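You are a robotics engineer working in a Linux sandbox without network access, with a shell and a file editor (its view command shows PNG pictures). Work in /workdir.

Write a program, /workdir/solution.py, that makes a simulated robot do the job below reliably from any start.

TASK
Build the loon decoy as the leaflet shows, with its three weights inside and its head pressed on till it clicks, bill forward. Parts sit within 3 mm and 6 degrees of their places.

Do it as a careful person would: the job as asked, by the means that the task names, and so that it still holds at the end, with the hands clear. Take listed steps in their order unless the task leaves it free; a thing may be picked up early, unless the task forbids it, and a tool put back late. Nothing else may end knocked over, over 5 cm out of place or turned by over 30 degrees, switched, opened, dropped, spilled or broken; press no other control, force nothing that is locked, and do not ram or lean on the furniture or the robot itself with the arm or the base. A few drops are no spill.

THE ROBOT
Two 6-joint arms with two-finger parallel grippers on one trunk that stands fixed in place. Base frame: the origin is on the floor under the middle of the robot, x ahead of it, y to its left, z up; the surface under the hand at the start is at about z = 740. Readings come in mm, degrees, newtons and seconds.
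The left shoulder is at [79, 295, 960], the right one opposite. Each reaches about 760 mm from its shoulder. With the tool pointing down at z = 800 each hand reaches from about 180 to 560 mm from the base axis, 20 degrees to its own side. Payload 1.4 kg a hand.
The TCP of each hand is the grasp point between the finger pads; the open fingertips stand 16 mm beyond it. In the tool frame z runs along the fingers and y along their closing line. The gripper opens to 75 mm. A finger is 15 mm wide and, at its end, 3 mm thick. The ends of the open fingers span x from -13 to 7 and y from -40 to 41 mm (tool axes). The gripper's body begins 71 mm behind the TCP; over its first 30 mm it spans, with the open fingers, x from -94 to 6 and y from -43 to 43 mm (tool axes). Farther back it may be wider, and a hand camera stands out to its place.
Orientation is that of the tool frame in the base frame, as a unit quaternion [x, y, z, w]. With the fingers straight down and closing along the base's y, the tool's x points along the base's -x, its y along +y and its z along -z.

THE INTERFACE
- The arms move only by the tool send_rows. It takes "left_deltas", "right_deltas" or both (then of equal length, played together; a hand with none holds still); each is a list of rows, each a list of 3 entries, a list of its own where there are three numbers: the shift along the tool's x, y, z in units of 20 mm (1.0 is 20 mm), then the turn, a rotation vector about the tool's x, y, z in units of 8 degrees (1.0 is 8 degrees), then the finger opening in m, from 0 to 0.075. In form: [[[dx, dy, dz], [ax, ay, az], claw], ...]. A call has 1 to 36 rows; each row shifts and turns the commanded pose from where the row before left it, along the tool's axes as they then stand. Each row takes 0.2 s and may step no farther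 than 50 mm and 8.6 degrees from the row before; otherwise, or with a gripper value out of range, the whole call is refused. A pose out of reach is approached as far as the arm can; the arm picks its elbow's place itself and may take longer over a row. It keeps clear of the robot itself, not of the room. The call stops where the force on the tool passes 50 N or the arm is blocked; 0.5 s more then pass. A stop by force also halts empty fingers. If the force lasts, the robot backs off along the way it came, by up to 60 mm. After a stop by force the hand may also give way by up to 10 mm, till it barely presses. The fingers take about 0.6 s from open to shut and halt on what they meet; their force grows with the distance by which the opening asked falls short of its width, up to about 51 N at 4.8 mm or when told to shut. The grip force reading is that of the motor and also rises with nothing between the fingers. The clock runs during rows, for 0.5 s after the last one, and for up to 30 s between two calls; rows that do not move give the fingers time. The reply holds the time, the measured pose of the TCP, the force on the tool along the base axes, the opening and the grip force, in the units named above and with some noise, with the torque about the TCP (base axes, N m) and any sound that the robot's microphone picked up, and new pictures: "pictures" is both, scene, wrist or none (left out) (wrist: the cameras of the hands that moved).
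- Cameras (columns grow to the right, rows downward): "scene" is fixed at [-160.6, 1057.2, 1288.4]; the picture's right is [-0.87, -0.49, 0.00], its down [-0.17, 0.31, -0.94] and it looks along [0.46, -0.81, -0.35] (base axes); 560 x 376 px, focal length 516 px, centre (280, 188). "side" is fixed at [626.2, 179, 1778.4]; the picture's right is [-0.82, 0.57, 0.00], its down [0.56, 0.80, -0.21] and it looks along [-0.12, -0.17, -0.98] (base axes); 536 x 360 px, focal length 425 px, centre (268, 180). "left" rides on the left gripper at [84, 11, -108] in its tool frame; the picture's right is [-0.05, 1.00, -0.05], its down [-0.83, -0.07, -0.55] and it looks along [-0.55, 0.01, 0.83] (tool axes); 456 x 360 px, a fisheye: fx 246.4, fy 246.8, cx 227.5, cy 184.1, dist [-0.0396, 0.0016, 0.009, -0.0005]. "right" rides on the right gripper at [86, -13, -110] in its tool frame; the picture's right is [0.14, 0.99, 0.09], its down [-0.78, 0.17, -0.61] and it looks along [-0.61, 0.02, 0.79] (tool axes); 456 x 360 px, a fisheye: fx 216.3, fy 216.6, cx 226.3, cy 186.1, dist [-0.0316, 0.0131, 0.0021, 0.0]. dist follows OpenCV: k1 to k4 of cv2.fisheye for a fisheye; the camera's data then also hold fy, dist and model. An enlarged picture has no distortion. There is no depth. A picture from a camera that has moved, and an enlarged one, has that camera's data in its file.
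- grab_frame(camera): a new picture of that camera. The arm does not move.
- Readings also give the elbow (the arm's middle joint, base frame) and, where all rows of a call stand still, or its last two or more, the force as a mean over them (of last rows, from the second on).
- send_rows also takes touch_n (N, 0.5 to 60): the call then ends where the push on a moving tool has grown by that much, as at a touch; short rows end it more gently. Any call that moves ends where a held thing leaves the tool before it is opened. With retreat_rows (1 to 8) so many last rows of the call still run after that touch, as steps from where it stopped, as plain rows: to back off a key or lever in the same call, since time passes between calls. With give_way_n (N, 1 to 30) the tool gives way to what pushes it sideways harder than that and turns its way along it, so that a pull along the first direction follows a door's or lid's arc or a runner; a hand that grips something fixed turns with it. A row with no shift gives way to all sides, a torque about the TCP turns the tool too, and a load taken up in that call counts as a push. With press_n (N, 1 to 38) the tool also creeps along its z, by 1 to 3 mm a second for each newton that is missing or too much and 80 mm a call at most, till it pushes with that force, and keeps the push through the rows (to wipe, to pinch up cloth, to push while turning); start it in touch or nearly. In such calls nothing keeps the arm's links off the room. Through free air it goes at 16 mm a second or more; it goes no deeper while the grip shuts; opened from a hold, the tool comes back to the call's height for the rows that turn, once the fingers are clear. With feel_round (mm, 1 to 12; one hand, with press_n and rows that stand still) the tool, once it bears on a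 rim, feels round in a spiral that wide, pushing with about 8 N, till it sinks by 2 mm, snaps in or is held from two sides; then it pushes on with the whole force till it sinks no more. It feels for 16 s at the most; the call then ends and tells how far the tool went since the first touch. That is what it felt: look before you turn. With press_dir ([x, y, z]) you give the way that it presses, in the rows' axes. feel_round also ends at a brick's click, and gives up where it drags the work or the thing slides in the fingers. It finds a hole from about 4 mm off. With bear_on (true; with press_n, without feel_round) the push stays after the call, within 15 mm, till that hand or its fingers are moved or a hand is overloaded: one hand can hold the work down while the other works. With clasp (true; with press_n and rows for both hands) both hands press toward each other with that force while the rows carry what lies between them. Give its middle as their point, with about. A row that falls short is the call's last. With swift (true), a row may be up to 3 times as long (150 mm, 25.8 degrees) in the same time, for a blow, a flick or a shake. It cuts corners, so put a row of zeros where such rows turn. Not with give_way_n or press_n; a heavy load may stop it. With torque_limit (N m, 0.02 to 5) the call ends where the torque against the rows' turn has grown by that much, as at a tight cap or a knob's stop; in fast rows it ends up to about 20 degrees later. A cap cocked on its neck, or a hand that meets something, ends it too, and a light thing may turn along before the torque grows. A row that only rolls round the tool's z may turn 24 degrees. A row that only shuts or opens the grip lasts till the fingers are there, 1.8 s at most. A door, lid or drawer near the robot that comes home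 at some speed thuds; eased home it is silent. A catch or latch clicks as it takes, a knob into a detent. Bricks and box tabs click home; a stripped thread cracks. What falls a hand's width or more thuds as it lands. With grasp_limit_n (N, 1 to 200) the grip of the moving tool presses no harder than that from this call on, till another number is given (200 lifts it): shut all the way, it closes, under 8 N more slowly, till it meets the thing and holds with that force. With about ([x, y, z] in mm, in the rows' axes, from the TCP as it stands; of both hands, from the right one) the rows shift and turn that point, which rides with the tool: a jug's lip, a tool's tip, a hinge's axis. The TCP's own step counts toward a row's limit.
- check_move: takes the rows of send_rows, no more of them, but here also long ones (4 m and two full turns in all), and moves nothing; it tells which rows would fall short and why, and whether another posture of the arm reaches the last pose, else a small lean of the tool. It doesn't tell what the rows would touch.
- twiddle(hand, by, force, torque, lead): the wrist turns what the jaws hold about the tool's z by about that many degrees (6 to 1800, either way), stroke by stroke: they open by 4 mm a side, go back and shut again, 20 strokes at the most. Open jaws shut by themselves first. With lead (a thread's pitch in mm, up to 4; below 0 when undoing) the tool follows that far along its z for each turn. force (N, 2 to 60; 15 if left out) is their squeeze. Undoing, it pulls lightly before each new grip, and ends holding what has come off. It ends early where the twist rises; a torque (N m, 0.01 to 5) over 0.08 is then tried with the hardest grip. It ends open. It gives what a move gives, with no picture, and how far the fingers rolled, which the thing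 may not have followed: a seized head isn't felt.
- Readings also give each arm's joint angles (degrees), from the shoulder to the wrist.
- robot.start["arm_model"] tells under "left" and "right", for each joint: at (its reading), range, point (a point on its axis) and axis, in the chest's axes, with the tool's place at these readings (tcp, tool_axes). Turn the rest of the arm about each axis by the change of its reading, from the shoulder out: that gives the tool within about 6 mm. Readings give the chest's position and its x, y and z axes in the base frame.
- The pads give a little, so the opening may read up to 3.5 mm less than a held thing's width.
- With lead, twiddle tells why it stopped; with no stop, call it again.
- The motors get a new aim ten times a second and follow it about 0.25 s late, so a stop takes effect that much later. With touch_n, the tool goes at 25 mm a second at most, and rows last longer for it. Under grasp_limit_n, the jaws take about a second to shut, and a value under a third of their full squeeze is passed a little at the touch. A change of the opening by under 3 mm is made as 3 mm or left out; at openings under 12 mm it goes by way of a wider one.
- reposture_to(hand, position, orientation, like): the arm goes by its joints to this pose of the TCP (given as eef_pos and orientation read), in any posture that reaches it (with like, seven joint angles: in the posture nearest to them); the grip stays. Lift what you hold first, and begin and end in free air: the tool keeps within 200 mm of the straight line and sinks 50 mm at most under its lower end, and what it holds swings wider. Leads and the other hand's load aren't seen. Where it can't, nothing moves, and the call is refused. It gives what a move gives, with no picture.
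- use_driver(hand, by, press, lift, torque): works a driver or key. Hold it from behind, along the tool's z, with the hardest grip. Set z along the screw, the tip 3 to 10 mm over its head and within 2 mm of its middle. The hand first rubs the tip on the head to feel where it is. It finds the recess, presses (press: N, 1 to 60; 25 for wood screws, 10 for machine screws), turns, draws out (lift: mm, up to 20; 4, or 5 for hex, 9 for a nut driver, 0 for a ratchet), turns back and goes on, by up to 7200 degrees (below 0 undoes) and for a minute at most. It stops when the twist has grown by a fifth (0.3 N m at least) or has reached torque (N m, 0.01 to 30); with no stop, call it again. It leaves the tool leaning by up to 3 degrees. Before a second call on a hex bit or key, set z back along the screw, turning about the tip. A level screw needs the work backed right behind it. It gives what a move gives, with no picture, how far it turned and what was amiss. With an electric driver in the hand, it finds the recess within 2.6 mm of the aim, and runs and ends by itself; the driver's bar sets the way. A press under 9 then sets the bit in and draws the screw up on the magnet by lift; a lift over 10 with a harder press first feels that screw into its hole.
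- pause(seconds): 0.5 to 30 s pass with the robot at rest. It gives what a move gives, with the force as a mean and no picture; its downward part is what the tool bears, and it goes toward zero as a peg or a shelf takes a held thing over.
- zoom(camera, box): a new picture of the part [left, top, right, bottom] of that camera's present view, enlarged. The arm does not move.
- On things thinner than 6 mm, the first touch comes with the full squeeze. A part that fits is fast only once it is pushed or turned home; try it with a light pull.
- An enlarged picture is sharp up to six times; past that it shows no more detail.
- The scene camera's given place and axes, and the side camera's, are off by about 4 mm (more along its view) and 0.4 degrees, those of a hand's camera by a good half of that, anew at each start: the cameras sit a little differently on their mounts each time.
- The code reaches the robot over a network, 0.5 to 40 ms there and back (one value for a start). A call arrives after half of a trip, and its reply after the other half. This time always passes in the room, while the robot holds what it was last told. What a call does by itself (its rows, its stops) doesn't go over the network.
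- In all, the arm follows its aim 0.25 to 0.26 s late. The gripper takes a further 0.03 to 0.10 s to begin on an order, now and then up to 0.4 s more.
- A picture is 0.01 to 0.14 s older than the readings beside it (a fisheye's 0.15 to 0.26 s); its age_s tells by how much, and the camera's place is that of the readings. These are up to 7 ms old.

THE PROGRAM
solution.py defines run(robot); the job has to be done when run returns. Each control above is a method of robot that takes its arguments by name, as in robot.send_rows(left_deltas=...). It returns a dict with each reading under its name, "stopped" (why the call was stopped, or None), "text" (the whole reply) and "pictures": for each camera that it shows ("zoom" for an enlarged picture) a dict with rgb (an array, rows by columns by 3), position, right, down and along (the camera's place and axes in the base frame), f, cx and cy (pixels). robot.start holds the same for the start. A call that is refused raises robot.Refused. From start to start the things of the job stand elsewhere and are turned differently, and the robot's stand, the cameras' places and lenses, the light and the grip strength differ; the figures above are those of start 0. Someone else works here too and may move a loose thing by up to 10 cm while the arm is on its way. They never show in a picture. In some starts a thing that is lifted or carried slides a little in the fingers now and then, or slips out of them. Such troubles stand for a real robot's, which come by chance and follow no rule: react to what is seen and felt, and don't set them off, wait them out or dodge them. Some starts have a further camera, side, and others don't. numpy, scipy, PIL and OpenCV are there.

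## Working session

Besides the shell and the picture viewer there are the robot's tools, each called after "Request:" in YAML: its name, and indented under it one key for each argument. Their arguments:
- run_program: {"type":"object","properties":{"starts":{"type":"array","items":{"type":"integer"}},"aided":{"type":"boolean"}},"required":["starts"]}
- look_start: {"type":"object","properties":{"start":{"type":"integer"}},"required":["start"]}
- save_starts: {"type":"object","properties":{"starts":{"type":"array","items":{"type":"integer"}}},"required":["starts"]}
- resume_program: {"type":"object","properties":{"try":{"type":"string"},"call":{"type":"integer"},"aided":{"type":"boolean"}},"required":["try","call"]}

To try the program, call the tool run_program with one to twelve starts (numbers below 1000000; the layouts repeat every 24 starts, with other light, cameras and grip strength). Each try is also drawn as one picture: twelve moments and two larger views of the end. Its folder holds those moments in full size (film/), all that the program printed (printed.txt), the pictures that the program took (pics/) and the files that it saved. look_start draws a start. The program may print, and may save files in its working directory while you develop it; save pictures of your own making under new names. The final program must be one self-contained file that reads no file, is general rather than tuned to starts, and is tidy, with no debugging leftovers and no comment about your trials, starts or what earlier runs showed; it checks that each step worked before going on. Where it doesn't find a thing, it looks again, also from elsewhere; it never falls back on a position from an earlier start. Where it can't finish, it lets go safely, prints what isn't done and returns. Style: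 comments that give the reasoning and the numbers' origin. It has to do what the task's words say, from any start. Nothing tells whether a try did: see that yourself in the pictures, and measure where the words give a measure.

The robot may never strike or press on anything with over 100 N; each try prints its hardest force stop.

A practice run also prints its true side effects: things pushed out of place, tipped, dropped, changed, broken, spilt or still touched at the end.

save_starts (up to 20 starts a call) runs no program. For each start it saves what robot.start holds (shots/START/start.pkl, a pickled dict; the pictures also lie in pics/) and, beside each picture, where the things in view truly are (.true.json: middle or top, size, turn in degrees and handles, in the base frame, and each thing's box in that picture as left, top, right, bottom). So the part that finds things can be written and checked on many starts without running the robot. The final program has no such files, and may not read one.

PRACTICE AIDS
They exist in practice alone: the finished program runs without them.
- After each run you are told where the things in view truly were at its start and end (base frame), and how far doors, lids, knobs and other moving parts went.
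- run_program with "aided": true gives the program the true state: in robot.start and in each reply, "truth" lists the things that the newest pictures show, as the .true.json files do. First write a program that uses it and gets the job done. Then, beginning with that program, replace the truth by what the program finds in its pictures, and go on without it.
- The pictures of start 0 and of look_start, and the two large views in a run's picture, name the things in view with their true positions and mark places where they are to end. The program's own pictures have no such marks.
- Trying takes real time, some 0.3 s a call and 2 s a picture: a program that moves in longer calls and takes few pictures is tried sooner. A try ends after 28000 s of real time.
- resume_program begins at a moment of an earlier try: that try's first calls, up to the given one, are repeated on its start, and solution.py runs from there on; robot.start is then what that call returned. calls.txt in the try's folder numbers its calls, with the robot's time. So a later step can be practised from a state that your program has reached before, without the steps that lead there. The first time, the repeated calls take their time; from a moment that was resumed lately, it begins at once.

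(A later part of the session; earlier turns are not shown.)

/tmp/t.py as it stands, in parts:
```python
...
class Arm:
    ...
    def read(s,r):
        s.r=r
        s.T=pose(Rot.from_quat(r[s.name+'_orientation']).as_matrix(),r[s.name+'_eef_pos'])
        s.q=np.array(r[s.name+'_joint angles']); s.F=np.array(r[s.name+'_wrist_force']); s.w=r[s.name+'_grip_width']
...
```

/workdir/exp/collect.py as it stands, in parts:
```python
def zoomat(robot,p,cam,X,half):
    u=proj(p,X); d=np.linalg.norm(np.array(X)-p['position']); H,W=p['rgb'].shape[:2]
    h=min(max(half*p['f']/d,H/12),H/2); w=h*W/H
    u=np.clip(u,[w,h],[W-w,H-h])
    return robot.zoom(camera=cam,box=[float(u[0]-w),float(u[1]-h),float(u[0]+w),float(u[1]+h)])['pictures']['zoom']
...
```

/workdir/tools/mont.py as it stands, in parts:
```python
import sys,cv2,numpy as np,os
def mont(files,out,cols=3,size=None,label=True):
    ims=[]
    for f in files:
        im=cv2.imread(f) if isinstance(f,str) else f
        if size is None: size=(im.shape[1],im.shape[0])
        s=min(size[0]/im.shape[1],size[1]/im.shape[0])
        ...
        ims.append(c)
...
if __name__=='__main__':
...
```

View /workdir/v/a.png

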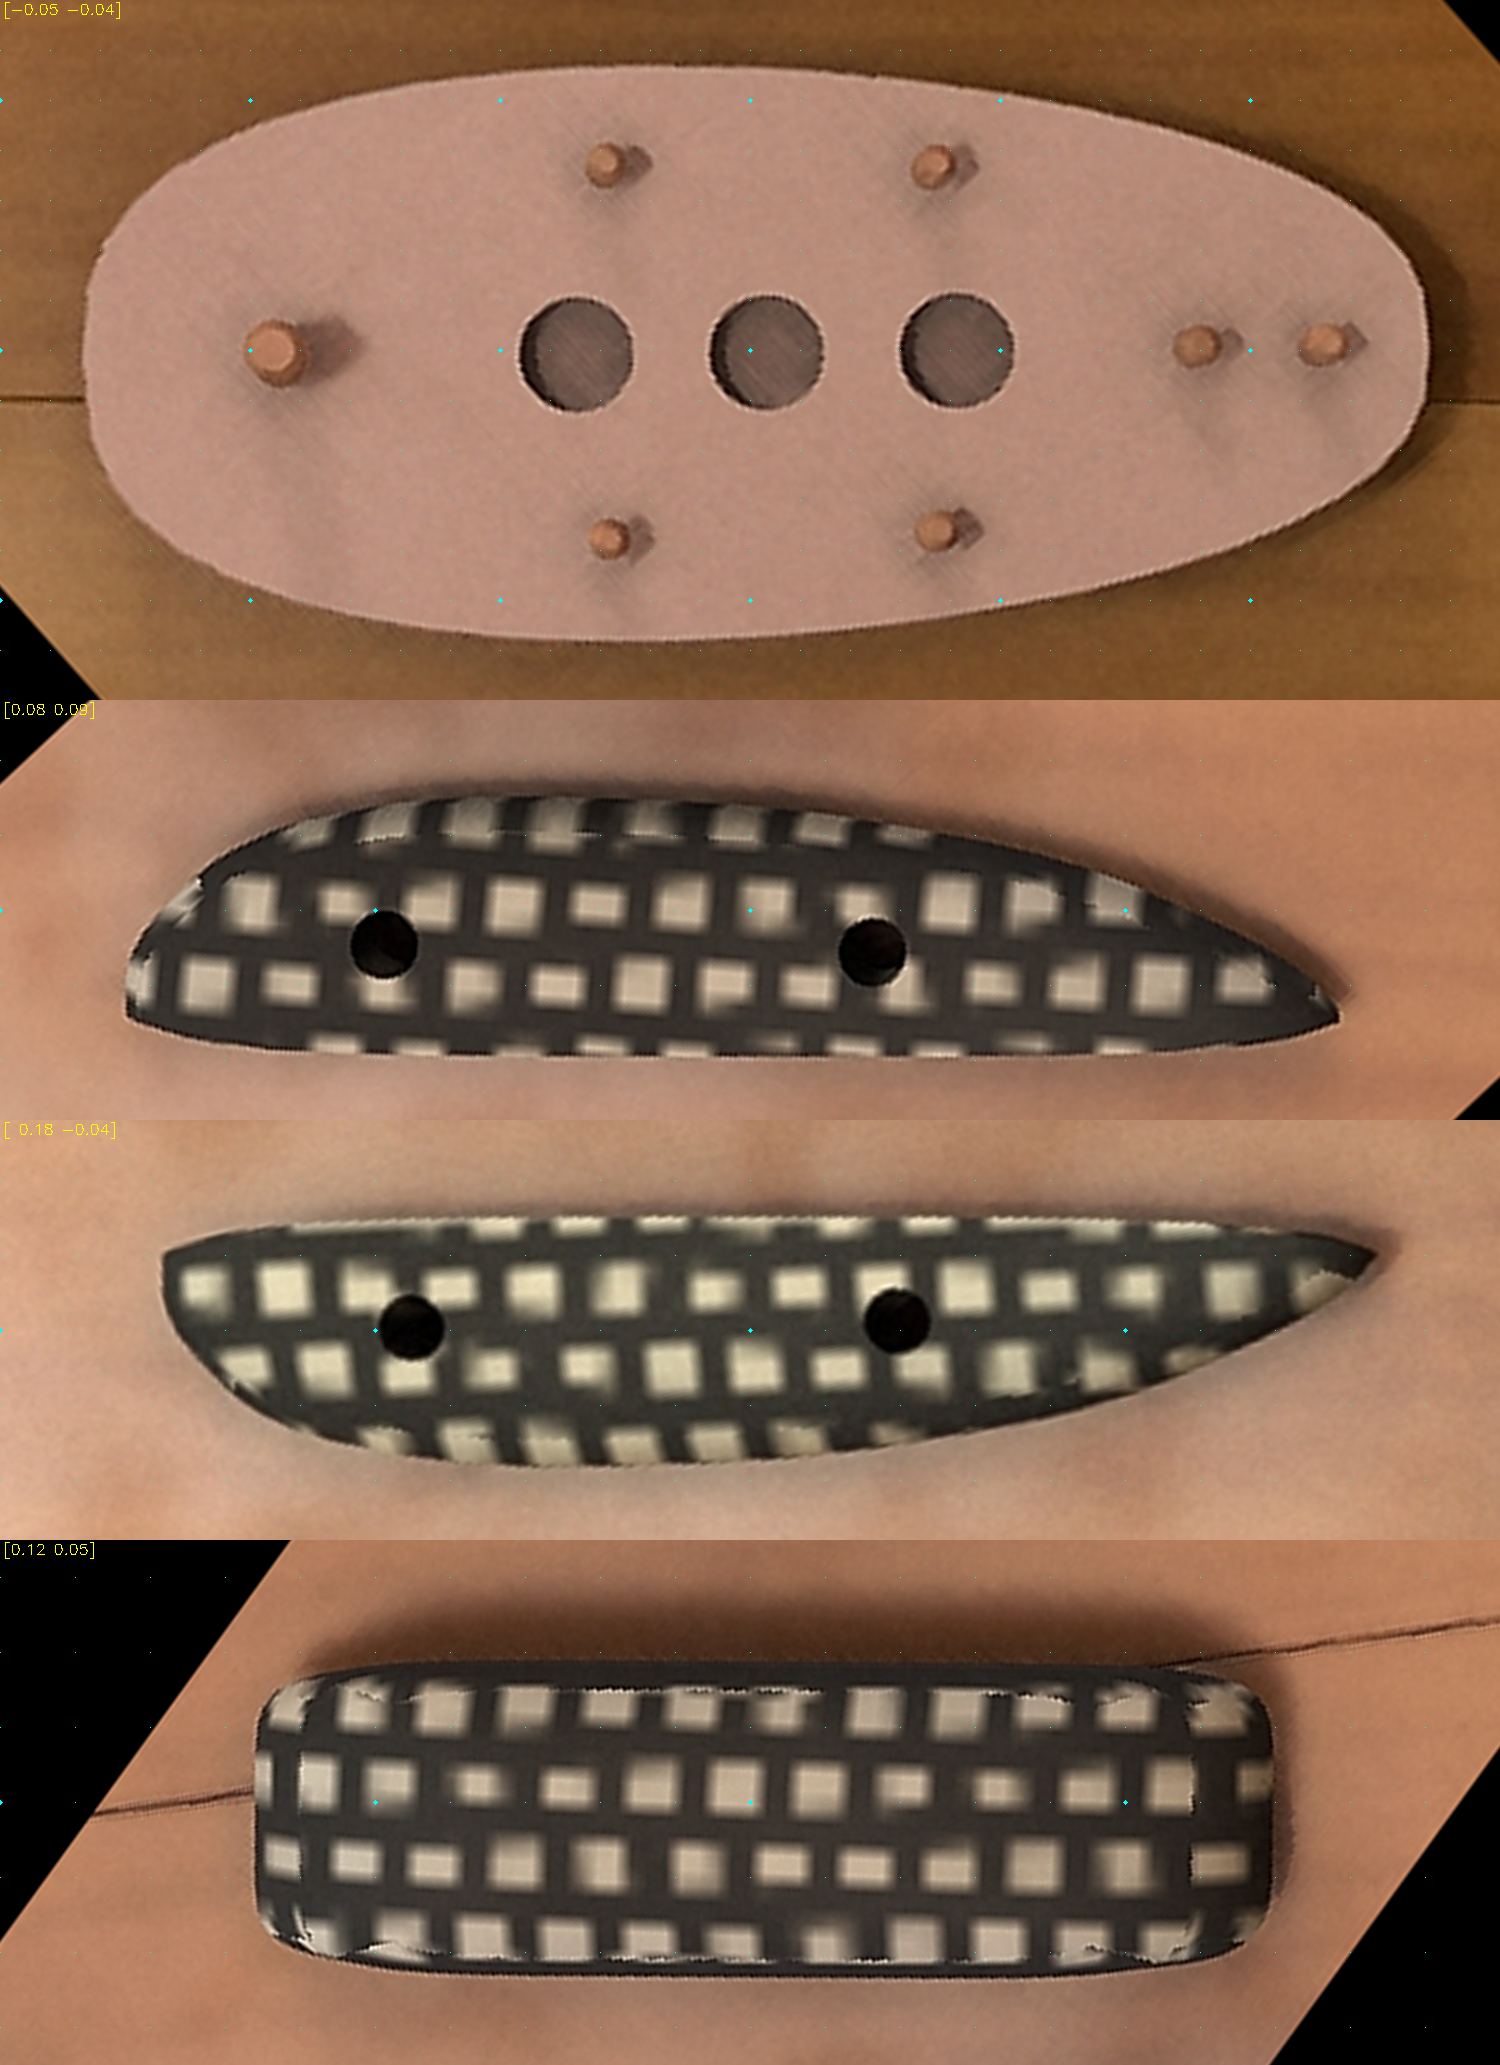

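View /workdir/v/b.png

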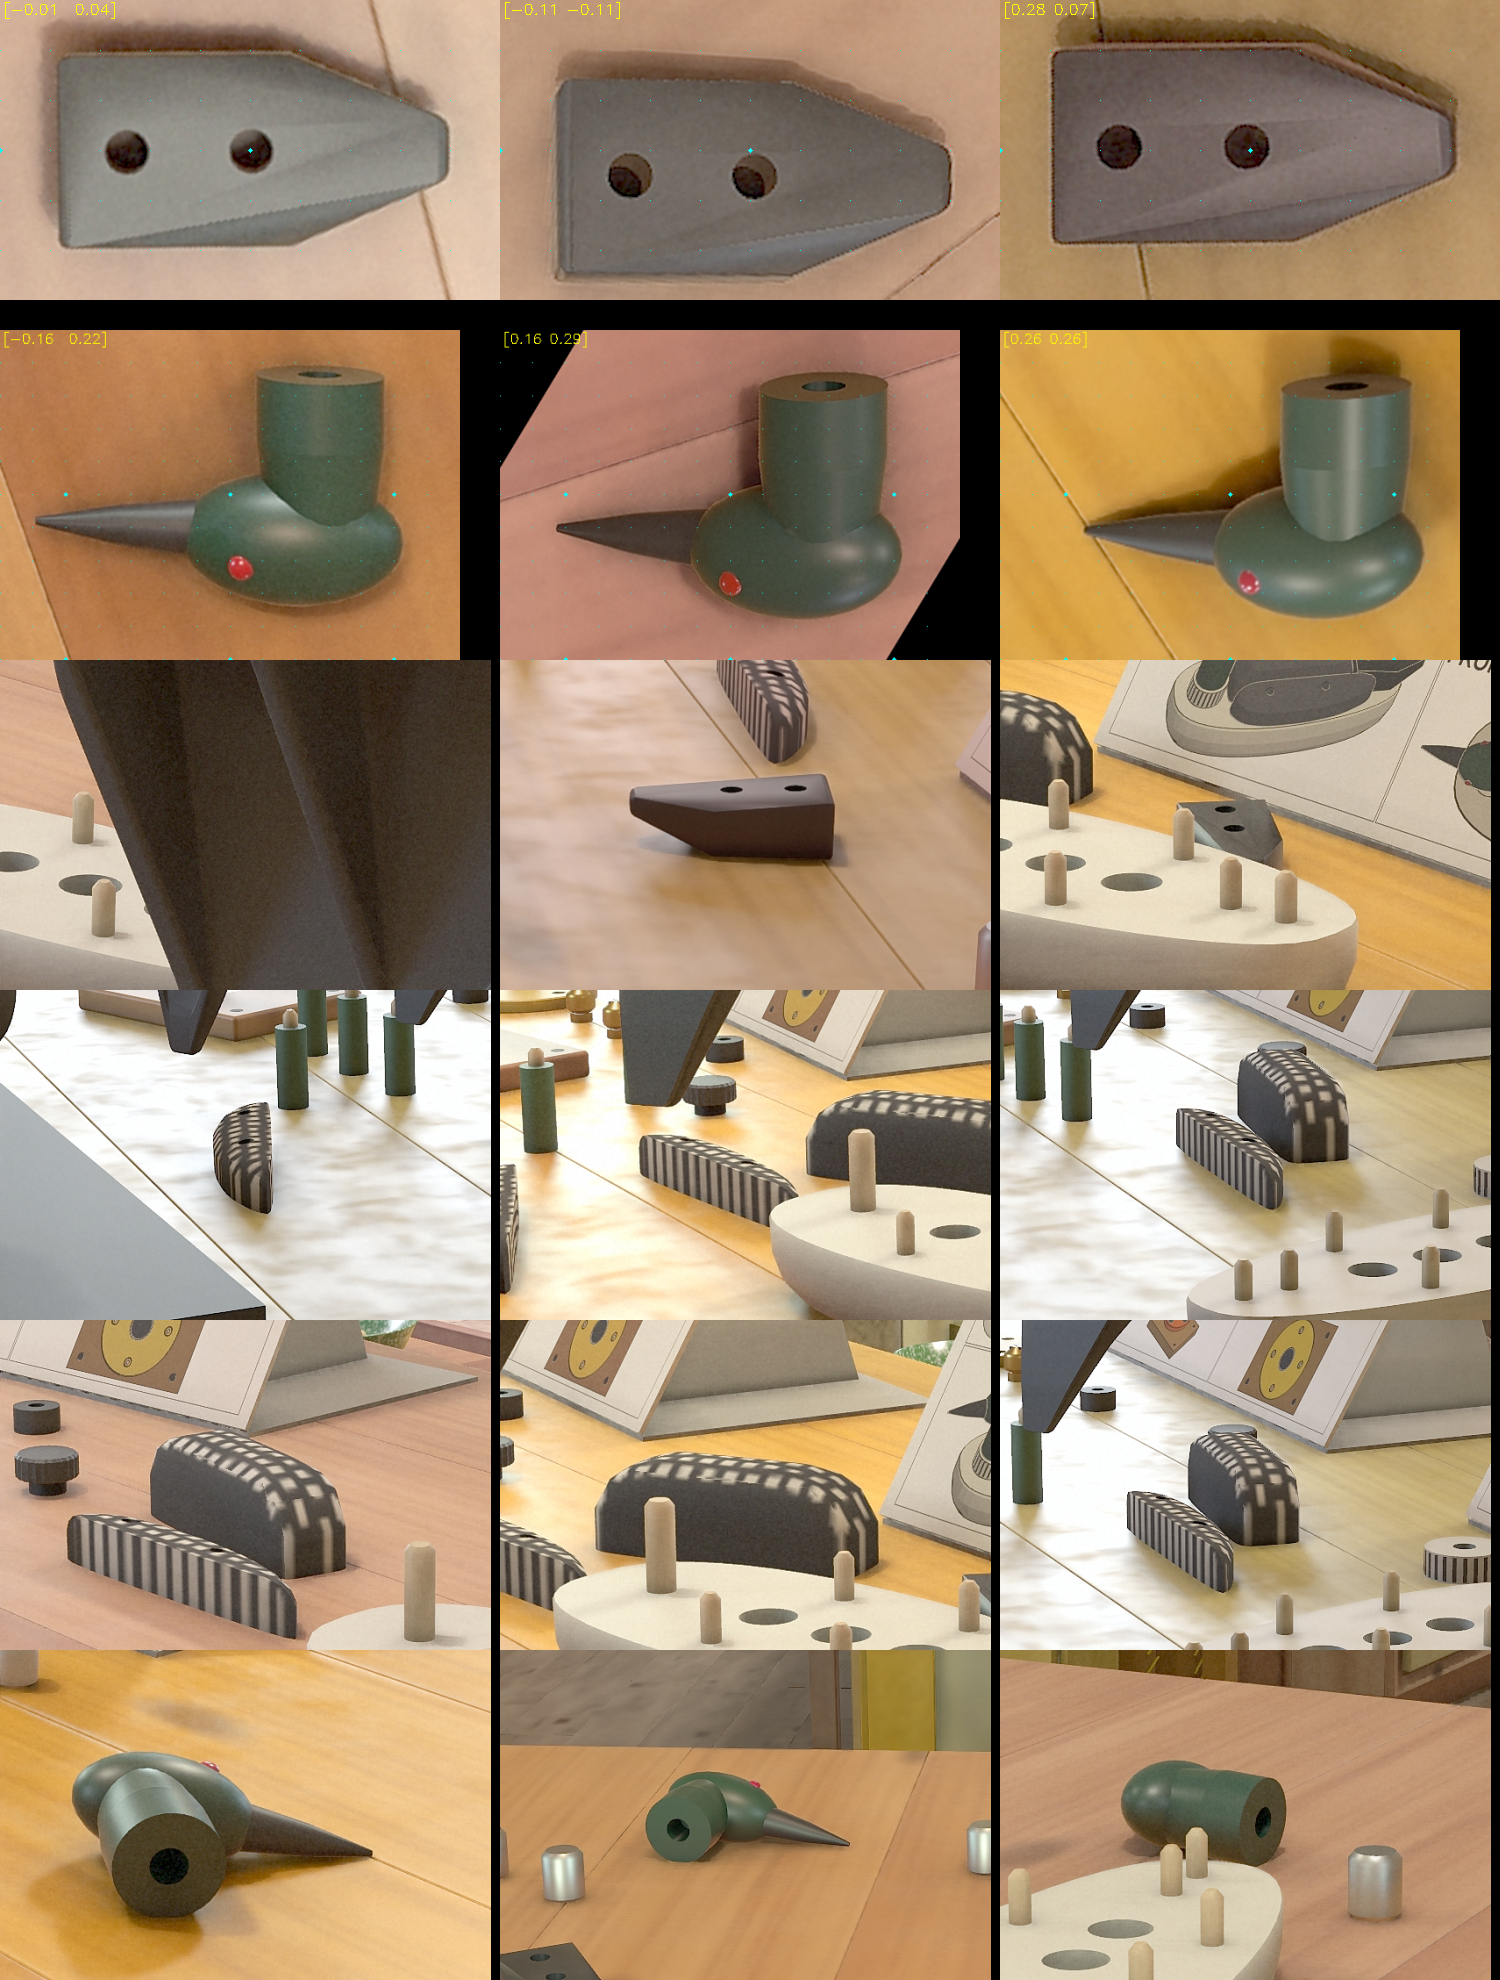

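```bash
cd /workdir
cat > src/10_geom.py <<'E'
import itertools

import cv2
import numpy as np
from scipy import ndimage
from scipy.spatial import ConvexHull
from scipy.spatial.transform import Rotation

# ---------------------------------------------------------------------------
# Geometry. Lengths are in mm; a pose is a 4 x 4 matrix.
# ---------------------------------------------------------------------------
X, Y, Z = np.eye(3)
inv = np.linalg.inv


def norm(v):
    return np.linalg.norm(v, axis=-1)


def unit(v):
    v = np.asarray(v, float)
    return v / np.maximum(norm(v), 1e-12)[..., None]


def dot(a, b):
    return np.sum(a * b, axis=-1)


def rot(vector):
    return Rotation.from_rotvec(vector).as_matrix()


def rotvec(R):
    return Rotation.from_matrix(R).as_rotvec()


def pose(R=np.eye(3), p=(0, 0, 0)):
    """A pose, or a stack of poses, from rotations and positions."""
    R, p = np.asarray(R, float), np.asarray(p, float)
    T = np.zeros(np.broadcast_shapes(R.shape[:-2], p.shape[:-1]) + (4, 4))
    T[..., :3, :3], T[..., :3, 3], T[..., 3, 3] = R, p, 1
    return T


def turn(axis, degrees):
    return pose(rot(np.multiply.outer(np.radians(degrees), axis)))


def shift(p):
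    return pose(p=p)


def apply(T, points):
    return points @ T[:3, :3].T + T[:3, 3]


def spin(v, axis, angle):
    """Vectors v turned about a unit axis by angles in radians."""
    c, s = np.cos(angle)[..., None], np.sin(angle)[..., None]
    return v * c + np.cross(axis, v) * s + axis * dot(axis, v)[..., None] * (1 - c)


def angle_about(axis, a, b):
    return np.arctan2(dot(axis, np.cross(a, b)), dot(a, b) - dot(a, axis) * dot(b, axis))


def degrees_between(a, b):
    return np.degrees(np.arccos(np.clip(dot(unit(a), unit(b)), -1, 1)))


def nudged(T, step, pivot):
    """T after a step (shift, rotation vector) given in T's own axes about a pivot of its own."""
    R = rot(step[3:])
    return T @ pose(R, step[:3] + pivot - R @ pivot)


def step_between(A, B, pivot):
    """The step that nudged() needs to get from A to B."""
    M = inv(A) @ B
    return np.r_[apply(M, pivot) - pivot, rotvec(M[:3, :3])]


def spread(mm, degrees, axes=np.eye(3)):
    """Covariance of a step, from standard deviations along and about the columns of axes."""
    both = np.kron(np.eye(2), axes)
    sigma = np.r_[np.broadcast_to(mm, 3), np.radians(np.broadcast_to(degrees, 3))]
    return both @ np.diag(sigma ** 2) @ both.T


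E
cat > src/20_shapes.py <<'E'
# ---------------------------------------------------------------------------
# Shapes: convex solids, whose outlines show in a picture, and rims (edges on a face).
# ---------------------------------------------------------------------------
# How the inside of an edge looks against its outside.
DARK, CHECKED, PALE, SHADED, STEEL = range(5)


class Solid:
    def __init__(self, points, tone, traced=True):
        self.points, self.tone, self.traced = np.asarray(points, float), tone, traced
        self.planes = np.unique(ConvexHull(self.points).equations.round(4), axis=0)
        self.centre = (self.points.min(0) + self.points.max(0)) / 2
        self.radius = norm(self.points - self.centre).max()

    def outline(self, eye):
        """Indices of the points on the outline seen from eye, clockwise in the picture."""
        ahead = unit(self.centre - eye)
        right = unit(np.cross(ahead, X if abs(ahead[0]) < 0.8 else Y))
        q = (self.points - eye) @ np.array([right, np.cross(ahead, right), ahead]).T
        flat = 1000 * q[:, :2] / np.maximum(q[:, 2:], 1)
        return cv2.convexHull(flat.astype(np.float32), returnPoints=False)[:, 0]

    def entry(self, eye, rays, grow):
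        """Distance at which unit rays from eye enter the solid grown by some mm; inf on a miss."""
        out = np.full(len(rays), np.inf)
        near = norm(np.cross(rays, self.centre - eye)) < self.radius + grow
        if near.any():
            rate = rays[near] @ self.planes[:, :3].T
            t = (grow - self.planes @ np.r_[eye, 1]) / np.where(rate == 0, 1e-9, rate)
            first = np.where(rate < 0, t, 0).max(1)
            out[near] = np.where(first < np.where(rate >= 0, t, np.inf).min(1), first, np.inf)
        return out

    def distance(self, points):
        """About how far points lie outside the solid; below zero inside."""
        return (points @ self.planes[:, :3].T + self.planes[:, 3]).max(-1)


class Rim:
    def __init__(self, points, tone, normal=Z):
        self.points, self.tone, self.normal = np.asarray(points, float), tone, normal

    def outline(self, eye):
        """As Solid.outline; a rim seen at a grazing angle or from behind has none."""
        sight = unit(eye - self.points.mean(0))
        if dot(sight, self.normal) < 0.25:
            return np.zeros(0, int)
        winding = np.cross(self.points, np.roll(self.points, -1, 0)).sum(0)
        return np.arange(len(self.points))[::-1 if dot(winding, sight) > 0 else 1]


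class Shape:
    def __init__(self, solids, rims=()):
        self.solids, self.rims = list(solids), list(rims)
        self.points = np.vstack([s.points for s in self.solids])
        self.centre = (self.points.min(0) + self.points.max(0)) / 2
        self.radius = norm(self.points - self.centre).max()

    def moved(self, T):
        return Shape([Solid(apply(T, s.points), s.tone, s.traced) for s in self.solids],
                     [Rim(apply(T, r.points), r.tone, unit(T[:3, :3] @ r.normal))
                      for r in self.rims])

    def __add__(self, other):
        return Shape(self.solids + other.solids, self.rims + other.rims)


def circle(r, z, x=0.0, y=0.0, n=24):
    a = np.arange(n) * 2 * np.pi / n
    return np.c_[x + r * np.cos(a), y + r * np.sin(a), np.full(n, float(z))]


def lathe(profile, x=0.0, y=0.0, n=24):
    """Points of an upright turned body, from (radius, height) pairs."""
    return np.vstack([circle(r, z, x, y, n) for r, z in profile])


def oval(z, length, width, power, taper=0.0, n=48):
    """A superellipse with these half axes, narrower toward +x by taper."""
    c, s, _ = circle(1, 0, n=n).T
    x = np.sign(c) * np.abs(c) ** (2 / power)
    y = np.sign(s) * np.abs(s) ** (2 / power) * (1 - taper * x)
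    return np.c_[length * x, width * y, np.full(n, float(z))]


def box(xs, ys, zs):
    return np.array(list(itertools.product(xs, ys, zs)), float)


E
cat > src/30_vision.py <<'E'
# ---------------------------------------------------------------------------
# Fitting a shape to a picture. Poses here are in the camera's frame.
# ---------------------------------------------------------------------------
class View:
    """A picture with its camera."""

    def __init__(self, picture):
        self.rgb = cv2.GaussianBlur(np.asarray(picture["rgb"], np.float32), (0, 0), 0.7)
        self.size = np.array(self.rgb.shape[1::-1])
        axes = np.array([picture["right"], picture["down"], picture["along"]]).T
        self.pose = pose(rot(rotvec(axes)), picture["position"])
        self.f = np.array([picture["f"], picture.get("fy", picture["f"])])
        self.middle = np.array([picture["cx"], picture["cy"]])
        self.dist = picture["dist"] if picture.get("model") == "fisheye" else None

    def project(self, points):
        """Pixel indices (column, row) of points in the camera's frame."""
        if self.dist is None:
            return points[..., :2] / np.maximum(points[..., 2:], 1) * self.f + self.middle - 0.5
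        angle = np.arctan2(norm(points[..., :2]), points[..., 2])
        bent = angle * np.polyval(np.r_[self.dist[::-1], 1], angle ** 2)
        return unit(points[..., :2]) * bent[..., None] * self.f + self.middle - 0.5

    def shows(self, points, margin=3):
        uv = self.project(points)
        inside = np.all((uv > margin) & (uv < self.size - 1 - margin), axis=-1)
        # A fisheye's corners are black beyond about 63 degrees off its axis.
        return inside & (unit(points)[..., 2] > 0.46)

    def scale(self, point):
        """Pixels per mm at a point in the camera's frame."""
        return self.f[0] / (max(point[2], 1) if self.dist is None else norm(point))


class Trace:
    """Samples along those edges of a shape that should be visible, with their picture normals.

    others lists (shape, pose) of the things that may hide them or stand behind them.
    """

    def __init__(self, view, shape, T, others=(), pixels=3.0):
        eye = inv(T)[:3, 3]
        self.scale = view.scale(apply(T, shape.centre))
        self.spacing = pixels / self.scale
        lines = [s for s in shape.solids if s.traced] + shape.rims
        points, ahead, owner = [], [], []
        for k, line in enumerate(lines):
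            loop = line.points[line.outline(eye)]
            if len(loop):
                loop = np.vstack([loop, loop[:1]])
                seen = unit(loop - eye) * norm(shape.centre - eye)
                run = np.r_[0, np.cumsum(norm(np.diff(seen, axis=0)))]
                at = np.arange(self.spacing / 2, run[-1], self.spacing)
                for store, where in ((points, at), (ahead, at + 0.02 * self.spacing)):
                    store.append(np.array([np.interp(where, run, c) for c in loop.T]).T)
                owner += [k] * len(at)
        self.points, self.owner = np.vstack(points), np.array(owner, int)
        self.tone = np.array([line.tone for line in lines])[self.owner]
        seen = apply(T, self.points)
        self.uv = view.project(seen)
        along = unit(view.project(apply(T, np.vstack(ahead))) - self.uv)
        self.normal = np.c_[along[:, 1], -along[:, 0]]

        # An edge is of no use where it is hidden, or dark against something dark.
        rays, depth = unit(seen), norm(seen)
        self.visible = np.ones(len(seen), bool)
        for other, pose_, grow in [(shape, T, -0.1)] + [(s, P, 1.2) for s, P in others]:
            other_eye, other_rays = inv(pose_)[:3, 3], rays @ pose_[:3, :3]
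            for solid in other.solids:
                entry = solid.entry(other_eye, other_rays, grow)
                if grow < 0 and solid.traced:
                    entry[self.owner == lines.index(solid)] = np.inf
                self.visible &= entry > depth - 2.5
                if solid.tone in (DARK, CHECKED):
                    self.visible &= np.isinf(entry) | (self.tone > CHECKED)
            if grow < 0:
                self.whole = max(self.visible.sum(), 1)
        self.visible &= view.shows(seen)

    def responses(self, view, reach):
        """Edge contrast along each sample's normal, in half pixels out to +-reach."""
        offsets = np.arange(-2 * reach - 2, 2 * reach + 3) / 2
        at = (self.uv[:, None] + self.normal[:, None] * offsets[:, None]).astype(np.float32)
        ribbon = cv2.remap(view.rgb, at, None, cv2.INTER_LINEAR, borderMode=cv2.BORDER_REPLICATE)
        # White checks and stripes are under 9 mm long: wipe them out along the edge.
        for k in np.unique(self.owner[self.tone == CHECKED]):
            rows = self.owner == k
            size = int(10 / self.spacing) + 1
            ribbon[rows] = ndimage.grey_opening(ribbon[rows], size=(size, 1, 1), mode="wrap")
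        change = ribbon[:, 4:] - ribbon[:, :-4]
        level = ndimage.maximum_filter1d(ribbon, 15, axis=1)[:, 2:-2] + 12
        return offsets[2:-2], contrast(change / level, self.tone[:, None])


def contrast(change, tone):
    """Edge strength (1 is a clear edge) from the relative outward change of red, green, blue.

    Dark parts stand out from wood and hull in red; the pale ones stand out from wood in blue.
    Steel mirrors its surroundings, so any change counts.
    """
    red, blue = change[..., 0], change[..., 2]
    return np.select([tone <= CHECKED, tone == PALE, tone == SHADED],
                     [red / 0.25, -blue / 0.15, blue / 0.15], norm(change) / 0.2)


class Fit:
    """A shape's pose from its edges, starting at T, with a prior (mean, covariance of a step).

    support is the share of the visible edge that was found, shown the share of the whole edge
    that is visible, and weight the information that the picture gives about a step from pose.
    """

    def __init__(self, view, shape, T, prior, others=(), reaches=(8, 4, 2)):
        mean, stiffness = prior[0], inv(prior[1])
        self.pose, self.support, self.shown, self.weight = T, 0.0, 0.0, np.zeros((6, 6))
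        for reach in reaches:
            trace = self.trace = Trace(view, shape, self.pose, others)
            use = trace.visible
            if use.sum() < 10:
                self.support, self.found = 0.0, np.zeros(use.sum())
                return
            offset, strength = peaks(*trace.responses(view, reach))
            offset, strength = offset[use], np.clip(strength[use], 0, 1) ** 2
            points, uv, normal = trace.points[use], trace.uv[use], trace.normal[use]

            def across(P):
                return dot(view.project(apply(P, points)) - uv, normal)

            J = np.array([across(nudged(self.pose, 1e-4 * e, shape.centre))
                          for e in np.eye(6)]).T / 1e-4
            # Each sample pulls toward the edges near it; "near" shrinks from round to round.
            for sigma in np.geomspace(reach / 2, max(reach / 5, 0.5), 5):
                miss = offset - across(self.pose)[:, None]
                pull = strength * np.exp(-0.5 * (miss / sigma) ** 2)
                pull /= pull.sum(1, keepdims=True) + 0.15
                # Neighbouring samples err together, so each counts as good to 2 sigma only.
                self.weight = (J.T * pull.sum(1)) @ J / (2 * sigma) ** 2
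                push = J.T @ dot(pull, miss) / (2 * sigma) ** 2
                push += stiffness @ step_between(self.pose, mean, shape.centre)
                step = np.linalg.solve(self.weight + stiffness, push)
                self.pose = nudged(self.pose, step, shape.centre)
            miss = offset - across(self.pose)[:, None]
            close = np.abs(miss) < max(0.9, 0.45 * trace.scale)
            self.found = (np.clip(4 * strength, 0, 1) * close).max(1)
            self.support, self.shown = self.found.mean(), use.sum() / trace.whole


def peaks(offsets, response, count=4):
    """Places and heights of the highest local maxima of each row."""
    before, here, after = response[:, :-2], response[:, 1:-1], response[:, 2:]
    height = np.where((here > before) & (here >= after) & (here > 0), here, 0)
    place = offsets[1:-1] + 0.25 * np.clip(
        (after - before) / np.maximum(2 * here - before - after, 1e-6), -1, 1)
    best = np.argsort(-height, axis=1)[:, :count]
    return np.take_along_axis(place, best, 1), np.take_along_axis(height, best, 1)


def slide(view, shape, guesses, mm, others=()):
    """Slides each guessed pose up to mm across the picture to where its edges match best.

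    Returns (score, pose) pairs, best first. The picture is shrunk so that the search is coarse.
    """
    centre = apply(guesses[0], shape.centre)
    scale = view.scale(centre)
    shrink = min(1.0, np.clip(28 / shape.radius, 0.42, 1.3) / scale)
    small = cv2.resize(view.rgb, None, fx=shrink, fy=shrink, interpolation=cv2.INTER_AREA)
    size = int(10 * scale * shrink) | 1
    disc = cv2.getStructuringElement(cv2.MORPH_ELLIPSE, (size, size))
    slopes = []
    for image in (small, cv2.morphologyEx(small, cv2.MORPH_OPEN, disc)):
        image = cv2.GaussianBlur(image, (0, 0), 0.8)
        level = cv2.dilate(image, np.ones((5, 5), np.uint8)) + 12
        slopes.append([cv2.Sobel(image, -1, *d) / 3.2 / level for d in ((1, 0), (0, 1))])
    n = int(mm * scale * shrink) + 1
    slopes = np.pad(np.array(slopes), ((0, 0), (0, 0), (n, n + 1), (n, n + 1), (0, 0)))
    grid = np.mgrid[-n:n + 1, -n:n + 1]
    nearness = 1 - 0.1 * (grid ** 2).sum(0) / n ** 2
    sideways = np.linalg.svd(centre[None])[2][1:]
    per_mm = view.project(centre + sideways) - view.project(centre)
    out = []
    for T in guesses:
        trace = Trace(view, shape, T, others, pixels=3 / shrink)
        use = np.flatnonzero(trace.visible)
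        score = np.zeros(nearness.shape)
        for i in use:
            u, v = np.rint((trace.uv[i] + 0.5) * shrink - 0.5).astype(int)
            dx, dy = slopes[int(trace.tone[i] == CHECKED), :, v:v + 2 * n + 1, u:u + 2 * n + 1]
            nx, ny = trace.normal[i]
            across = contrast(dx * nx + dy * ny, trace.tone[i])
            along = np.abs(contrast(dy * nx - dx * ny, trace.tone[i]))
            score += np.clip(across - along, 0, 1)
        score *= nearness / max(len(use), 0.4 * trace.whole)
        row, column = np.unravel_index(score.argmax(), score.shape)
        move = np.linalg.solve(per_mm.T, (np.array([column, row]) - n) / shrink) @ sideways
        out.append((score.max(), shift(move) @ T))
    return sorted(out, key=lambda pair: -pair[0])


E
cat > tools/dev.py <<'E'
import sys,pickle,glob,os,time
sys.path.insert(0,'/workdir/tools')
from mont import mont
for f in sorted(glob.glob('/workdir/src/[1-8]*.py')): exec(compile(open(f).read(),f,'exec'))
np.set_printoptions(precision=2,suppress=True,linewidth=200)
def draw(view,fits,g=.7,up=2,text='',crop=False):
    im=(255*(np.clip(view.rgb[:,:,::-1],0,255)/255.)**g).astype(np.uint8)
    im=cv2.resize(im,None,fx=up,fy=up,interpolation=cv2.INTER_CUBIC); A=[]
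    for f in fits:
        t=getattr(f,'trace',f); uv=t.uv[t.visible]; fo=getattr(f,'found',None); A.append(t.uv)
        for i,p in enumerate(uv):
            c=(255,255,0) if fo is None else (0,255,0) if fo[i]>.5 else (0,0,255)
            cv2.circle(im,tuple((((p+.5)*up-.5)*8).astype(int)),7,c,-1,cv2.LINE_AA,3)
    if crop and A:
        A=np.vstack(A)*up; a=np.clip(A.min(0)-25,0,np.array(im.shape[1::-1])-20).astype(int); b=np.maximum(A.max(0)+25,a+20).astype(int); im=im[a[1]:b[1],a[0]:b[0]].copy()
    cv2.putText(im,text,(3,18),0,.6,(0,255,255),2)
    return im
STARTS=[2,3,6,7,9,11,17,23]
def load(s): return pickle.load(open(f'/workdir/runs/007_start{s}/log.pkl','rb'))
E
cat > tools/shapefit.py <<'E'
exec(open('/workdir/tools/dev.py').read())
import json
def hull(p):
    o=lambda z,a,b:oval(z,a,b,p['pw'],p['tp'])
    d=p['deck']; deck=o(d,p['a'],p['b'])
    S=[Solid(np.vstack([o(0,p['a0'],p['b0']),o(12,p['a1'],p['b1']),o(25,p['a2'],p['b2']),deck]),PALE)]
    pg=[(p['pr'],d),(p['pr'],d+p['ph']-p['pc']),(p['pt'],d+p['ph'])]
    for x,y in [(p['w1'],p['wy']),(p['w1'],-p['wy']),(p['w2'],p['wy']),(p['w2'],-p['wy']),(p['t1'],0),(p['t2'],0)]: S.append(Solid(lathe(pg,x,y,12),SHADED))
    S.append(Solid(lathe([(p['nr'],d),(p['nr'],d+p['nh']-p['nc']),(p['nt'],d+p['nh'])],p['nx'],0,16),SHADED))
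    return Shape(S,[Rim(deck,PALE)]+[Rim(circle(p['hr'],d,p['hx']+k*p['hd']),SHADED) for k in (-1,0,1)])
P0={'hull':dict(pw=2.5,tp=.15,deck=40,a=134.5,b=56,a0=100,b0=36,a1=122,b1=49,a2=132,b2=55,pr=4,ph=19,pc=3,pt=2,w1=-30,w2=35.5,wy=37,t1=88,t2=113,nr=6.2,nh=37,nc=4,nt=3.3,nx=-96,hr=11.5,hx=2,hd=38)}
WX=np.array([-79,-74,-66,-55,-40,-22,0,20,40,60,72.])
def wing(p,side=1):
    x=np.r_[p['x0'],p['x0'],WX,p['x1'],p['x1'],70,50,-55,-70]
    y=np.r_[p['i0'],p['o0'],[p[f'w{i}'] for i in range(len(WX))],p['o1'],p['i1'],p['i2'],0,0,p['i3']]
    R=[(0,1,0,1,0),(p['z1'],1,0,1,0),(p['z2'],p['s2'],p['d2'],p['u2'],p['e2']),(p['z3'],p['s3'],p['d3'],p['u3'],p['e3'])]
    V=np.vstack([np.c_[x*s+d,side*(y*u+e-16.5),np.full(len(x),z)] for z,s,d,u,e in R])
    return Shape([Solid(V,CHECKED)],[Rim(circle(p['hr'],p['hz'],h,side*p['hy']),SHADED) for h in (p['h1'],p['h2'])])
P0['wing']=dict(x0=-81.3,x1=81.3,i0=4,o0=8,o1=5,i1=4,i2=1.5,i3=1.5,z1=13,z2=20,z3=24,s2=.95,d2=0,u2=.88,e2=0,s3=.8,d3=-3,u3=.65,e3=0.5,hr=4.4,hz=23.8,hy=-2.5,h1=-47.5,h2=17.7,**{f'w{i}':w for i,w in enumerate([14,20,26,30.5,32.7,33,31,28,23,15.5,10])})
def back(p):
    return Shape([Solid(np.vstack([oval(0,p['a'],p['b'],p['pw']),oval(p['z1'],p['a'],p['b'],p['pw']),oval(p['z2'],p['a2'],p['b2'],p['pw2']),oval(p['z3'],p['a3'],p['b3'],p['pw3']),oval(p['z4'],p['a4'],p['b4'],p['pw3'])]),CHECKED)])
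P0['back']=dict(a=68.3,b=20.5,pw=6,z1=22,z2=34,a2=62,b2=19.5,pw2=5,z3=41,a3=52,b3=15,pw3=3.5,z4=45,a4=38,b4=8)
def tail(p):
    def sec(x,w,z0,z1,c=.9): return np.vstack([box([x],[-w,w],[z0+c,z1-c]),box([x],[c-w,w-c],[z0,z1])])
    V=np.vstack([sec(p['x0'],p['w']-.9,.9,p['h0']-.9),sec(p['x0']+.9,p['w'],0,p['h0']),sec(p['x1'],p['w'],0,p['h1']),sec(p['x2']-.9,p['w2'],p['z2'],p['h2']),sec(p['x2'],p['w2']-.9,p['z2']+.9,p['h2']-.9)])
    return Shape([Solid(V,DARK)],[Rim(circle(p['hr'],p['za'],p['ha']),SHADED),Rim(circle(p['hr'],p['zb'],p['hb']),SHADED)])
P0['tail']=dict(x0=-39.3,x1=8,x2=39.3,w=19.4,w2=6.5,h0=24,h1=20,h2=24,z2=17,hr=4.4,za=23.5,zb=23.5,ha=-25.5,hb=-.5)
def weight(p):
    return Shape([Solid(lathe([(p['rb'],0),(p['r'],p['cb']),(p['r'],p['h']-p['c']),(p['rt'],p['h'])]),STEEL)],[Rim(circle(p['rt'],p['h']),STEEL)])
P0['weight']=dict(r=11,rb=9,rt=8.7,cb=2,c=2.5,h=27)
def collar(p):
    return Shape([Solid(lathe([(p['r'],0),(p['r'],p['h'])],n=36),STEEL)],[Rim(circle(p['r'],p['h'],n=36),PALE),Rim(circle(p['hr'],p['h']),SHADED)])
P0['collar']=dict(r=22.5,h=16,hr=6.7)
def head(p):
    a=np.radians(np.arange(-80,81,16))
    ball=lathe(zip(np.cos(a),np.sin(a)),n=20)[:,[2,1,0]]*[p['ea'],p['eb'],p['ec']]+[p['ex'],0,p['ez']]
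    bill=np.vstack([circle(1,0,n=12)[:,[2,1,0]]*[0,a,b]+[x,0,z] for x,z,a,b in [(-34,p['bz0'],p['ba0'],p['bb0']),(-60,p['bz1'],p['ba1'],p['bb1']),(p['bx'],p['bz2'],p['br2'],p['br2'])]])
    neck=np.vstack([lathe([(p['r'],0),(p['r'],p['z1'])],n=32),circle(p['r2'],48,p['nx'],n=32)])
    return Shape([Solid(neck,DARK),Solid(ball,DARK),Solid(bill,DARK)],[Rim(circle(p['hr'],0),SHADED,-Z)])
P0['head']=dict(ea=32,eb=19,ec=19,ex=-8,ez=50,bz0=48,ba0=8,bb0=8,bz1=47,ba1=5.5,bb1=5.5,bx=-87,bz2=46,br2=1,r=19.4,z1=22,r2=17,nx=0,hr=6.7)
def guesses(name,t):
    B=shift([*t['centre'][:2],t['foot_top_z'][0]])@turn(Z,t['yaw'])
    if name!='head': return [B]
    return [shift(t['centre'])@turn(Z,t['yaw'])@turn(Y,-12.5)@turn(X,s*88)@shift([31.5,0,-34.5]) for s in (1,-1)]
def run(name):
    fn=globals()[name]; path=f'/workdir/exp/shape_{name}.json'
    p=dict(P0[name]); 
    if os.path.exists(path): p.update({k:v for k,v in json.load(open(path)).items() if k in p})
    keys=list(p); obs=[]
    mk=lambda p,sd: fn(p,sd) if name=='wing' else fn(p)
    for s in STARTS:
        for t,cam,pic in load(s)['fixed']:
            if not t['name'].endswith(name): continue
            v=View(pic); best=None
            for sd in ([1,-1] if name=='wing' else [1]):
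                sh=mk(p,sd)
                for G in guesses(name,t):
                    T=inv(v.pose)@G; cov=spread([8,8,5],2 if name=='head' else .5,inv(T)[:3,:3])
                    T1=slide(v,sh,[T],18)[0][1]; f=Fit(v,sh,T1,(T,cov),reaches=(12,8,4,2))
                    if best is None or f.support>best[0].support: best=(f,sd,T,cov)
            obs.append(dict(v=v,f=best[0],sd=best[1],T0=best[2],cov=best[3],T=best[0].pose,s=s,cam=cam))
    sup=np.array([o['f'].support for o in obs]); print(name,'support',np.sort(sup))
    obs=[o for o in obs if o['f'].support>.55*np.percentile(sup,75)]
    sig=np.array([.1 if k[0] in 'su' and len(k)==2 or k=='tp' else 1.5 if k.startswith('pw') else 5 for k in keys])
    for it,(reach,sg) in enumerate([(8,3),(8,2.5),(6,2),(6,1.5),(4,1.2),(4,1),(3,.8),(3,.7),(3,.6),(3,.6)]):
        sides=[1,-1] if name=='wing' else [1]
        SH={sd:mk(p,sd) for sd in sides}
        lines=lambda sh:[l.points for l in sh.solids+sh.rims]
        dV={sd:[np.stack(a,-1) for a in zip(*[[(b-a)/1e-3 for a,b in zip(lines(SH[sd]),lines(mk({**p,k:p[k]+1e-3},sd)))] for k in keys])] for sd in sides}
        K=len(keys); H=np.zeros((K+6*len(obs),)*2); g=np.zeros(len(H)); rs=[]
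        for j,o in enumerate(obs):
            sh=SH[o['sd']]; v=o['v']; T=o['T']; tr=Trace(v,sh,T); off,st=peaks(*tr.responses(v,reach)); st=np.clip(st,0,1)**2*tr.visible[:,None]
            pull=st*np.exp(-.5*(off/sg)**2); pull/=pull.sum(1,keepdims=True)+.15; w=pull.sum(1); r=dot(pull,off)
            G=np.stack([dot(v.project(apply(T,tr.points+1e-3*e))-tr.uv,tr.normal)/1e-3 for e in np.eye(3)],1)
            Jp=np.c_[G,np.cross(tr.points-sh.centre,G)]; Js=np.zeros((len(G),K)); eye=inv(T)[:3,3]
            for k,l in enumerate(sh.solids+sh.rims):
                m=tr.owner==k
                if not m.any(): continue
                a=l.outline(eye); b=np.roll(a,-1); A=l.points[a]; D=l.points[b]-A
                u=np.clip(dot(tr.points[m][:,None]-A,D)/np.maximum(dot(D,D),1e-9),0,1); i=norm(tr.points[m][:,None]-A-u[...,None]*D).argmin(1); u=u[np.arange(len(i)),i][:,None,None]
                d=dV[o['sd']][k]; Js[m]=np.einsum('ni,nik->nk',G[m],d[a[i]]*(1-u)+d[b[i]]*u)
            J=np.c_[Js,Jp]; idx=np.r_[np.arange(K),K+6*j+np.arange(6)]
            H[np.ix_(idx,idx)]+=(J.T*w)@J/sg**2; g[idx]+=J.T@r/sg**2
            S=inv(o['cov']); H[np.ix_(idx[K:],idx[K:])]+=S; g[idx[K:]]+=S@step_between(T,o['T0'],sh.centre)
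            rs.append([np.sqrt((pull*off**2).sum()/w.sum())/tr.scale,w.sum()/tr.visible.sum()])
        H[:K,:K]+=np.diag(5/sig**2); g[:K]+=np.array([P0[name][k]-p[k] for k in keys])/sig**2
        d=np.linalg.solve(H,g)*1.3
        for i,k in enumerate(keys): p[k]+=d[i]
        for j,o in enumerate(obs): o['T']=nudged(o['T'],d[K+6*j:K+6*j+6],SH[o['sd']].centre)
    print(np.mean(rs,0)); print({k:round(float(x),2) for k,x in p.items()}); json.dump(p,open(path,'w'))
    ims=[]
    for o in obs:
        f=Fit(o['v'],mk(p,o['sd']),o['T'],(o['T0'],o['cov']),reaches=(3,2)); ims.append(draw(o['v'],[f],text=f"{o['s']} {f.support:.2f}",crop=True)); o['f']=f
    print(np.sort([o['f'].support for o in obs]), np.ptp(mk(p,1).points,axis=0))
    if name=='head': print(np.array([(o['v'].pose@o['T'])[2,:3] for o in obs]).round(3).tolist())
    mont(ims[:6],f'/workdir/v/fit_{name}.png',6,(330,250))
for n in sys.argv[1:]: run(n)
E
time python3 tools/shapefit.py hull wing back tail weight collar head; python3 tools/mont.py v/a.png 1 v/fit_{hull,wing,back,tail,weight,collar,head}.png
```

```text
hull support [0.37 0.53 0.54 0.59 0.63 0.64 0.67 0.69 0.69 0.7  0.7  0.72 0.73 0.74 0.76 0.77]
[0.34 0.73]
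{'pw': 2.35, 'tp': 0.13, 'deck': 40.97, 'a': 134.86, 'b': 56.57, 'a0': 94.91, 'b0': 40.69, 'a1': 125.41, 'b1': 53.37, 'a2': 134.13, 'b2': 54.83, 'pr': 3.98, 'ph': 17.76, 'pc': 2.13, 'pt': 2.3, 'w1': -29.99, 'w2': 35.01, 'wy': 36.5, 't1': 86.99, 't2': 111.93, 'nr': 5.85, 'nh': 35.5, 'nc': 0.61, 'nt': 1.91, 'nx': -94.88, 'hr': 11.41, 'hx': 2.02, 'hd': 37.94}
[0.6  0.67 0.78 0.78 0.79 0.79 0.8  0.83 0.87 0.88 0.93 0.93 0.96 0.98 0.98] [269.72 114.94  76.47]
wing support [0.44 0.5  0.5  0.54 0.54 0.55 0.56 0.56 0.56 0.59 0.61 0.61 0.61 0.63 0.64 0.65 0.65 0.65 0.68 0.68 0.69 0.69 0.71 0.72 0.75 0.76 0.76 0.77 0.78 0.79 0.8  0.88]
[0.18 0.79]
{'x0': -80.81, 'x1': 81.43, 'i0': 3.06, 'o0': 9.22, 'o1': 4.48, 'i1': 2.64, 'i2': 1.45, 'i3': 1.13, 'z1': 14.38, 'z2': 19.92, 'z3': 24.31, 's2': 0.97, 'd2': -0.31, 'u2': 0.87, 'e2': 0.03, 's3': 0.85, 'd3': -1.4, 'u3': 0.57, 'e3': -0.09, 'hr': 4.36, 'hz': 24.12, 'hy': -2.9, 'h1': -45.17, 'h2': 19.74, 'w0': 14.14, 'w1': 19.97, 'w2': 26.62, 'w3': 29.38, 'w4': 31.86, 'w5': 31.97, 'w6': 31.13, 'w7': 28.63, 'w8': 25.13, 'w9': 17.76, 'w10': 12.0}
[0.61 0.73 0.76 0.81 0.82 0.84 0.84 0.84 0.86 0.86 0.87 0.88 0.88 0.89 0.9  0.9  0.9  0.91 0.93 0.93 0.95 0.95 0.97 0.97 0.97 0.97 0.97 0.97 0.98 0.98 0.98 0.99] [162.24  32.06  24.31]
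back support [0.21 0.57 0.63 0.64 0.66 0.67 0.68 0.68 0.71 0.73 0.75 0.75 0.95 0.95 0.96 0.97]
[0.11 0.8 ]
{'a': 68.77, 'b': 20.63, 'pw': 6.57, 'z1': 20.03, 'z2': 34.86, 'a2': 59.72, 'b2': 20.74, 'pw2': 6.81, 'z3': 40.83, 'a3': 51.18, 'b3': 17.99, 'pw3': 6.33, 'z4': 44.98, 'a4': 37.85, 'b4': 12.04}
[0.7  0.78 0.84 0.85 0.95 0.96 0.96 0.96 0.99 0.99 0.99 0.99 1.   1.   1.  ] [137.55  41.48  44.98]
tail support [0.27 0.5  0.62 0.66 0.7  0.73 0.75 0.75 0.8  0.81 0.82 0.83 0.84 0.85 0.93 0.94]
[0.15 0.74]
{'x0': -36.8, 'x1': 9.13, 'x2': 41.38, 'w': 19.35, 'w2': 6.18, 'h0': 23.17, 'h1': 18.82, 'h2': 19.83, 'z2': 11.52, 'hr': 4.45, 'za': 22.67, 'zb': 21.43, 'ha': -23.21, 'hb': 1.8}
[0.6  0.82 0.85 0.86 0.87 0.88 0.9  0.92 0.93 0.94 0.95 0.96 0.97 0.98 0.98] [78.17 38.7  23.17]
weight support [0.69 0.72 0.73 0.76 0.78 0.8  0.83 0.83 0.83 0.84 0.84 0.85 0.85 0.85 0.85 0.88 0.89 0.89 0.89 0.9  0.91 0.91 0.92 0.92 0.92 0.92 0.92 0.93 0.94 0.95 0.95 0.95 0.95 0.95 0.95 0.96 0.96 0.96 0.97
 0.97 0.97 0.97 0.97 0.98 0.98 0.98 0.98 1.  ]
[0.13 0.77]
{'r': 10.99, 'rb': 5.37, 'rt': 8.52, 'cb': 3.74, 'c': 3.05, 'h': 28.76}
[0.67 0.71 0.73 0.78 0.83 0.83 0.83 0.83 0.84 0.85 0.86 0.86 0.86 0.87 0.87 0.87 0.87 0.88 0.89 0.91 0.92 0.92 0.92 0.93 0.93 0.93 0.94 0.94 0.94 0.95 0.96 0.96 0.96 0.97 0.97 0.97 0.97 0.97 0.97
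 0.97 0.97 0.98 0.98 0.98 0.99 0.99 0.99 1.  ] [21.99 21.99 28.76]
collar support [0.91 0.91 0.92 0.94 0.95 0.95 0.95 0.95 0.96 0.96 0.96 0.97 0.98 0.98 0.99 1.  ]
[0.12 0.83]
{'r': 22.59, 'h': 15.88, 'hr': 6.43}
[0.91 0.91 0.93 0.94 0.95 0.95 0.95 0.95 0.95 0.95 0.96 0.96 0.98 0.99 0.99 1.  ] [45.18 45.18 15.88]
head support [0.49 0.51 0.56 0.59 0.6  0.6  0.64 0.65 0.66 0.66 0.67 0.71 0.73 0.74 0.83 0.87]
[0.16 0.74]
{'ea': 33.33, 'eb': 18.98, 'ec': 19.62, 'ex': -8.88, 'ez': 50.11, 'bz0': 47.91, 'ba0': 9.27, 'bb0': 8.95, 'bz1': 47.89, 'ba1': 5.68, 'bb1': 6.14, 'bx': -86.38, 'bz2': 47.65, 'br2': 1.16, 'r': 19.03, 'z1': 19.63, 'r2': 15.87, 'nx': -0.25, 'hr': 6.56}
[0.53 0.64 0.81 0.86 0.89 0.89 0.9  0.91 0.92 0.93 0.93 0.95 0.98 0.99 0.99 0.99] [110.32  38.06  69.73]
[[0.22, 0.975, 0.02], [0.224, 0.974, 0.045], [0.229, 0.96, 0.16], [0.214, 0.976, 0.037], [0.221, 0.975, 0.019], [0.171, 0.983, 0.06], [0.21, 0.977, 0.037], [0.214, 0.976, 0.033], [0.309, 0.951, 0.029], [0.258, 0.966, 0.003], [0.222, 0.975, 0.029], [0.21, 0.977, 0.045], [0.215, 0.976, 0.035], [0.208, 0.978, 0.034], [0.231, 0.972, 0.032], [0.215, 0.976, 0.04]]
real	0m16.450s
user	0m19.922s
sys	0m0.560s
```

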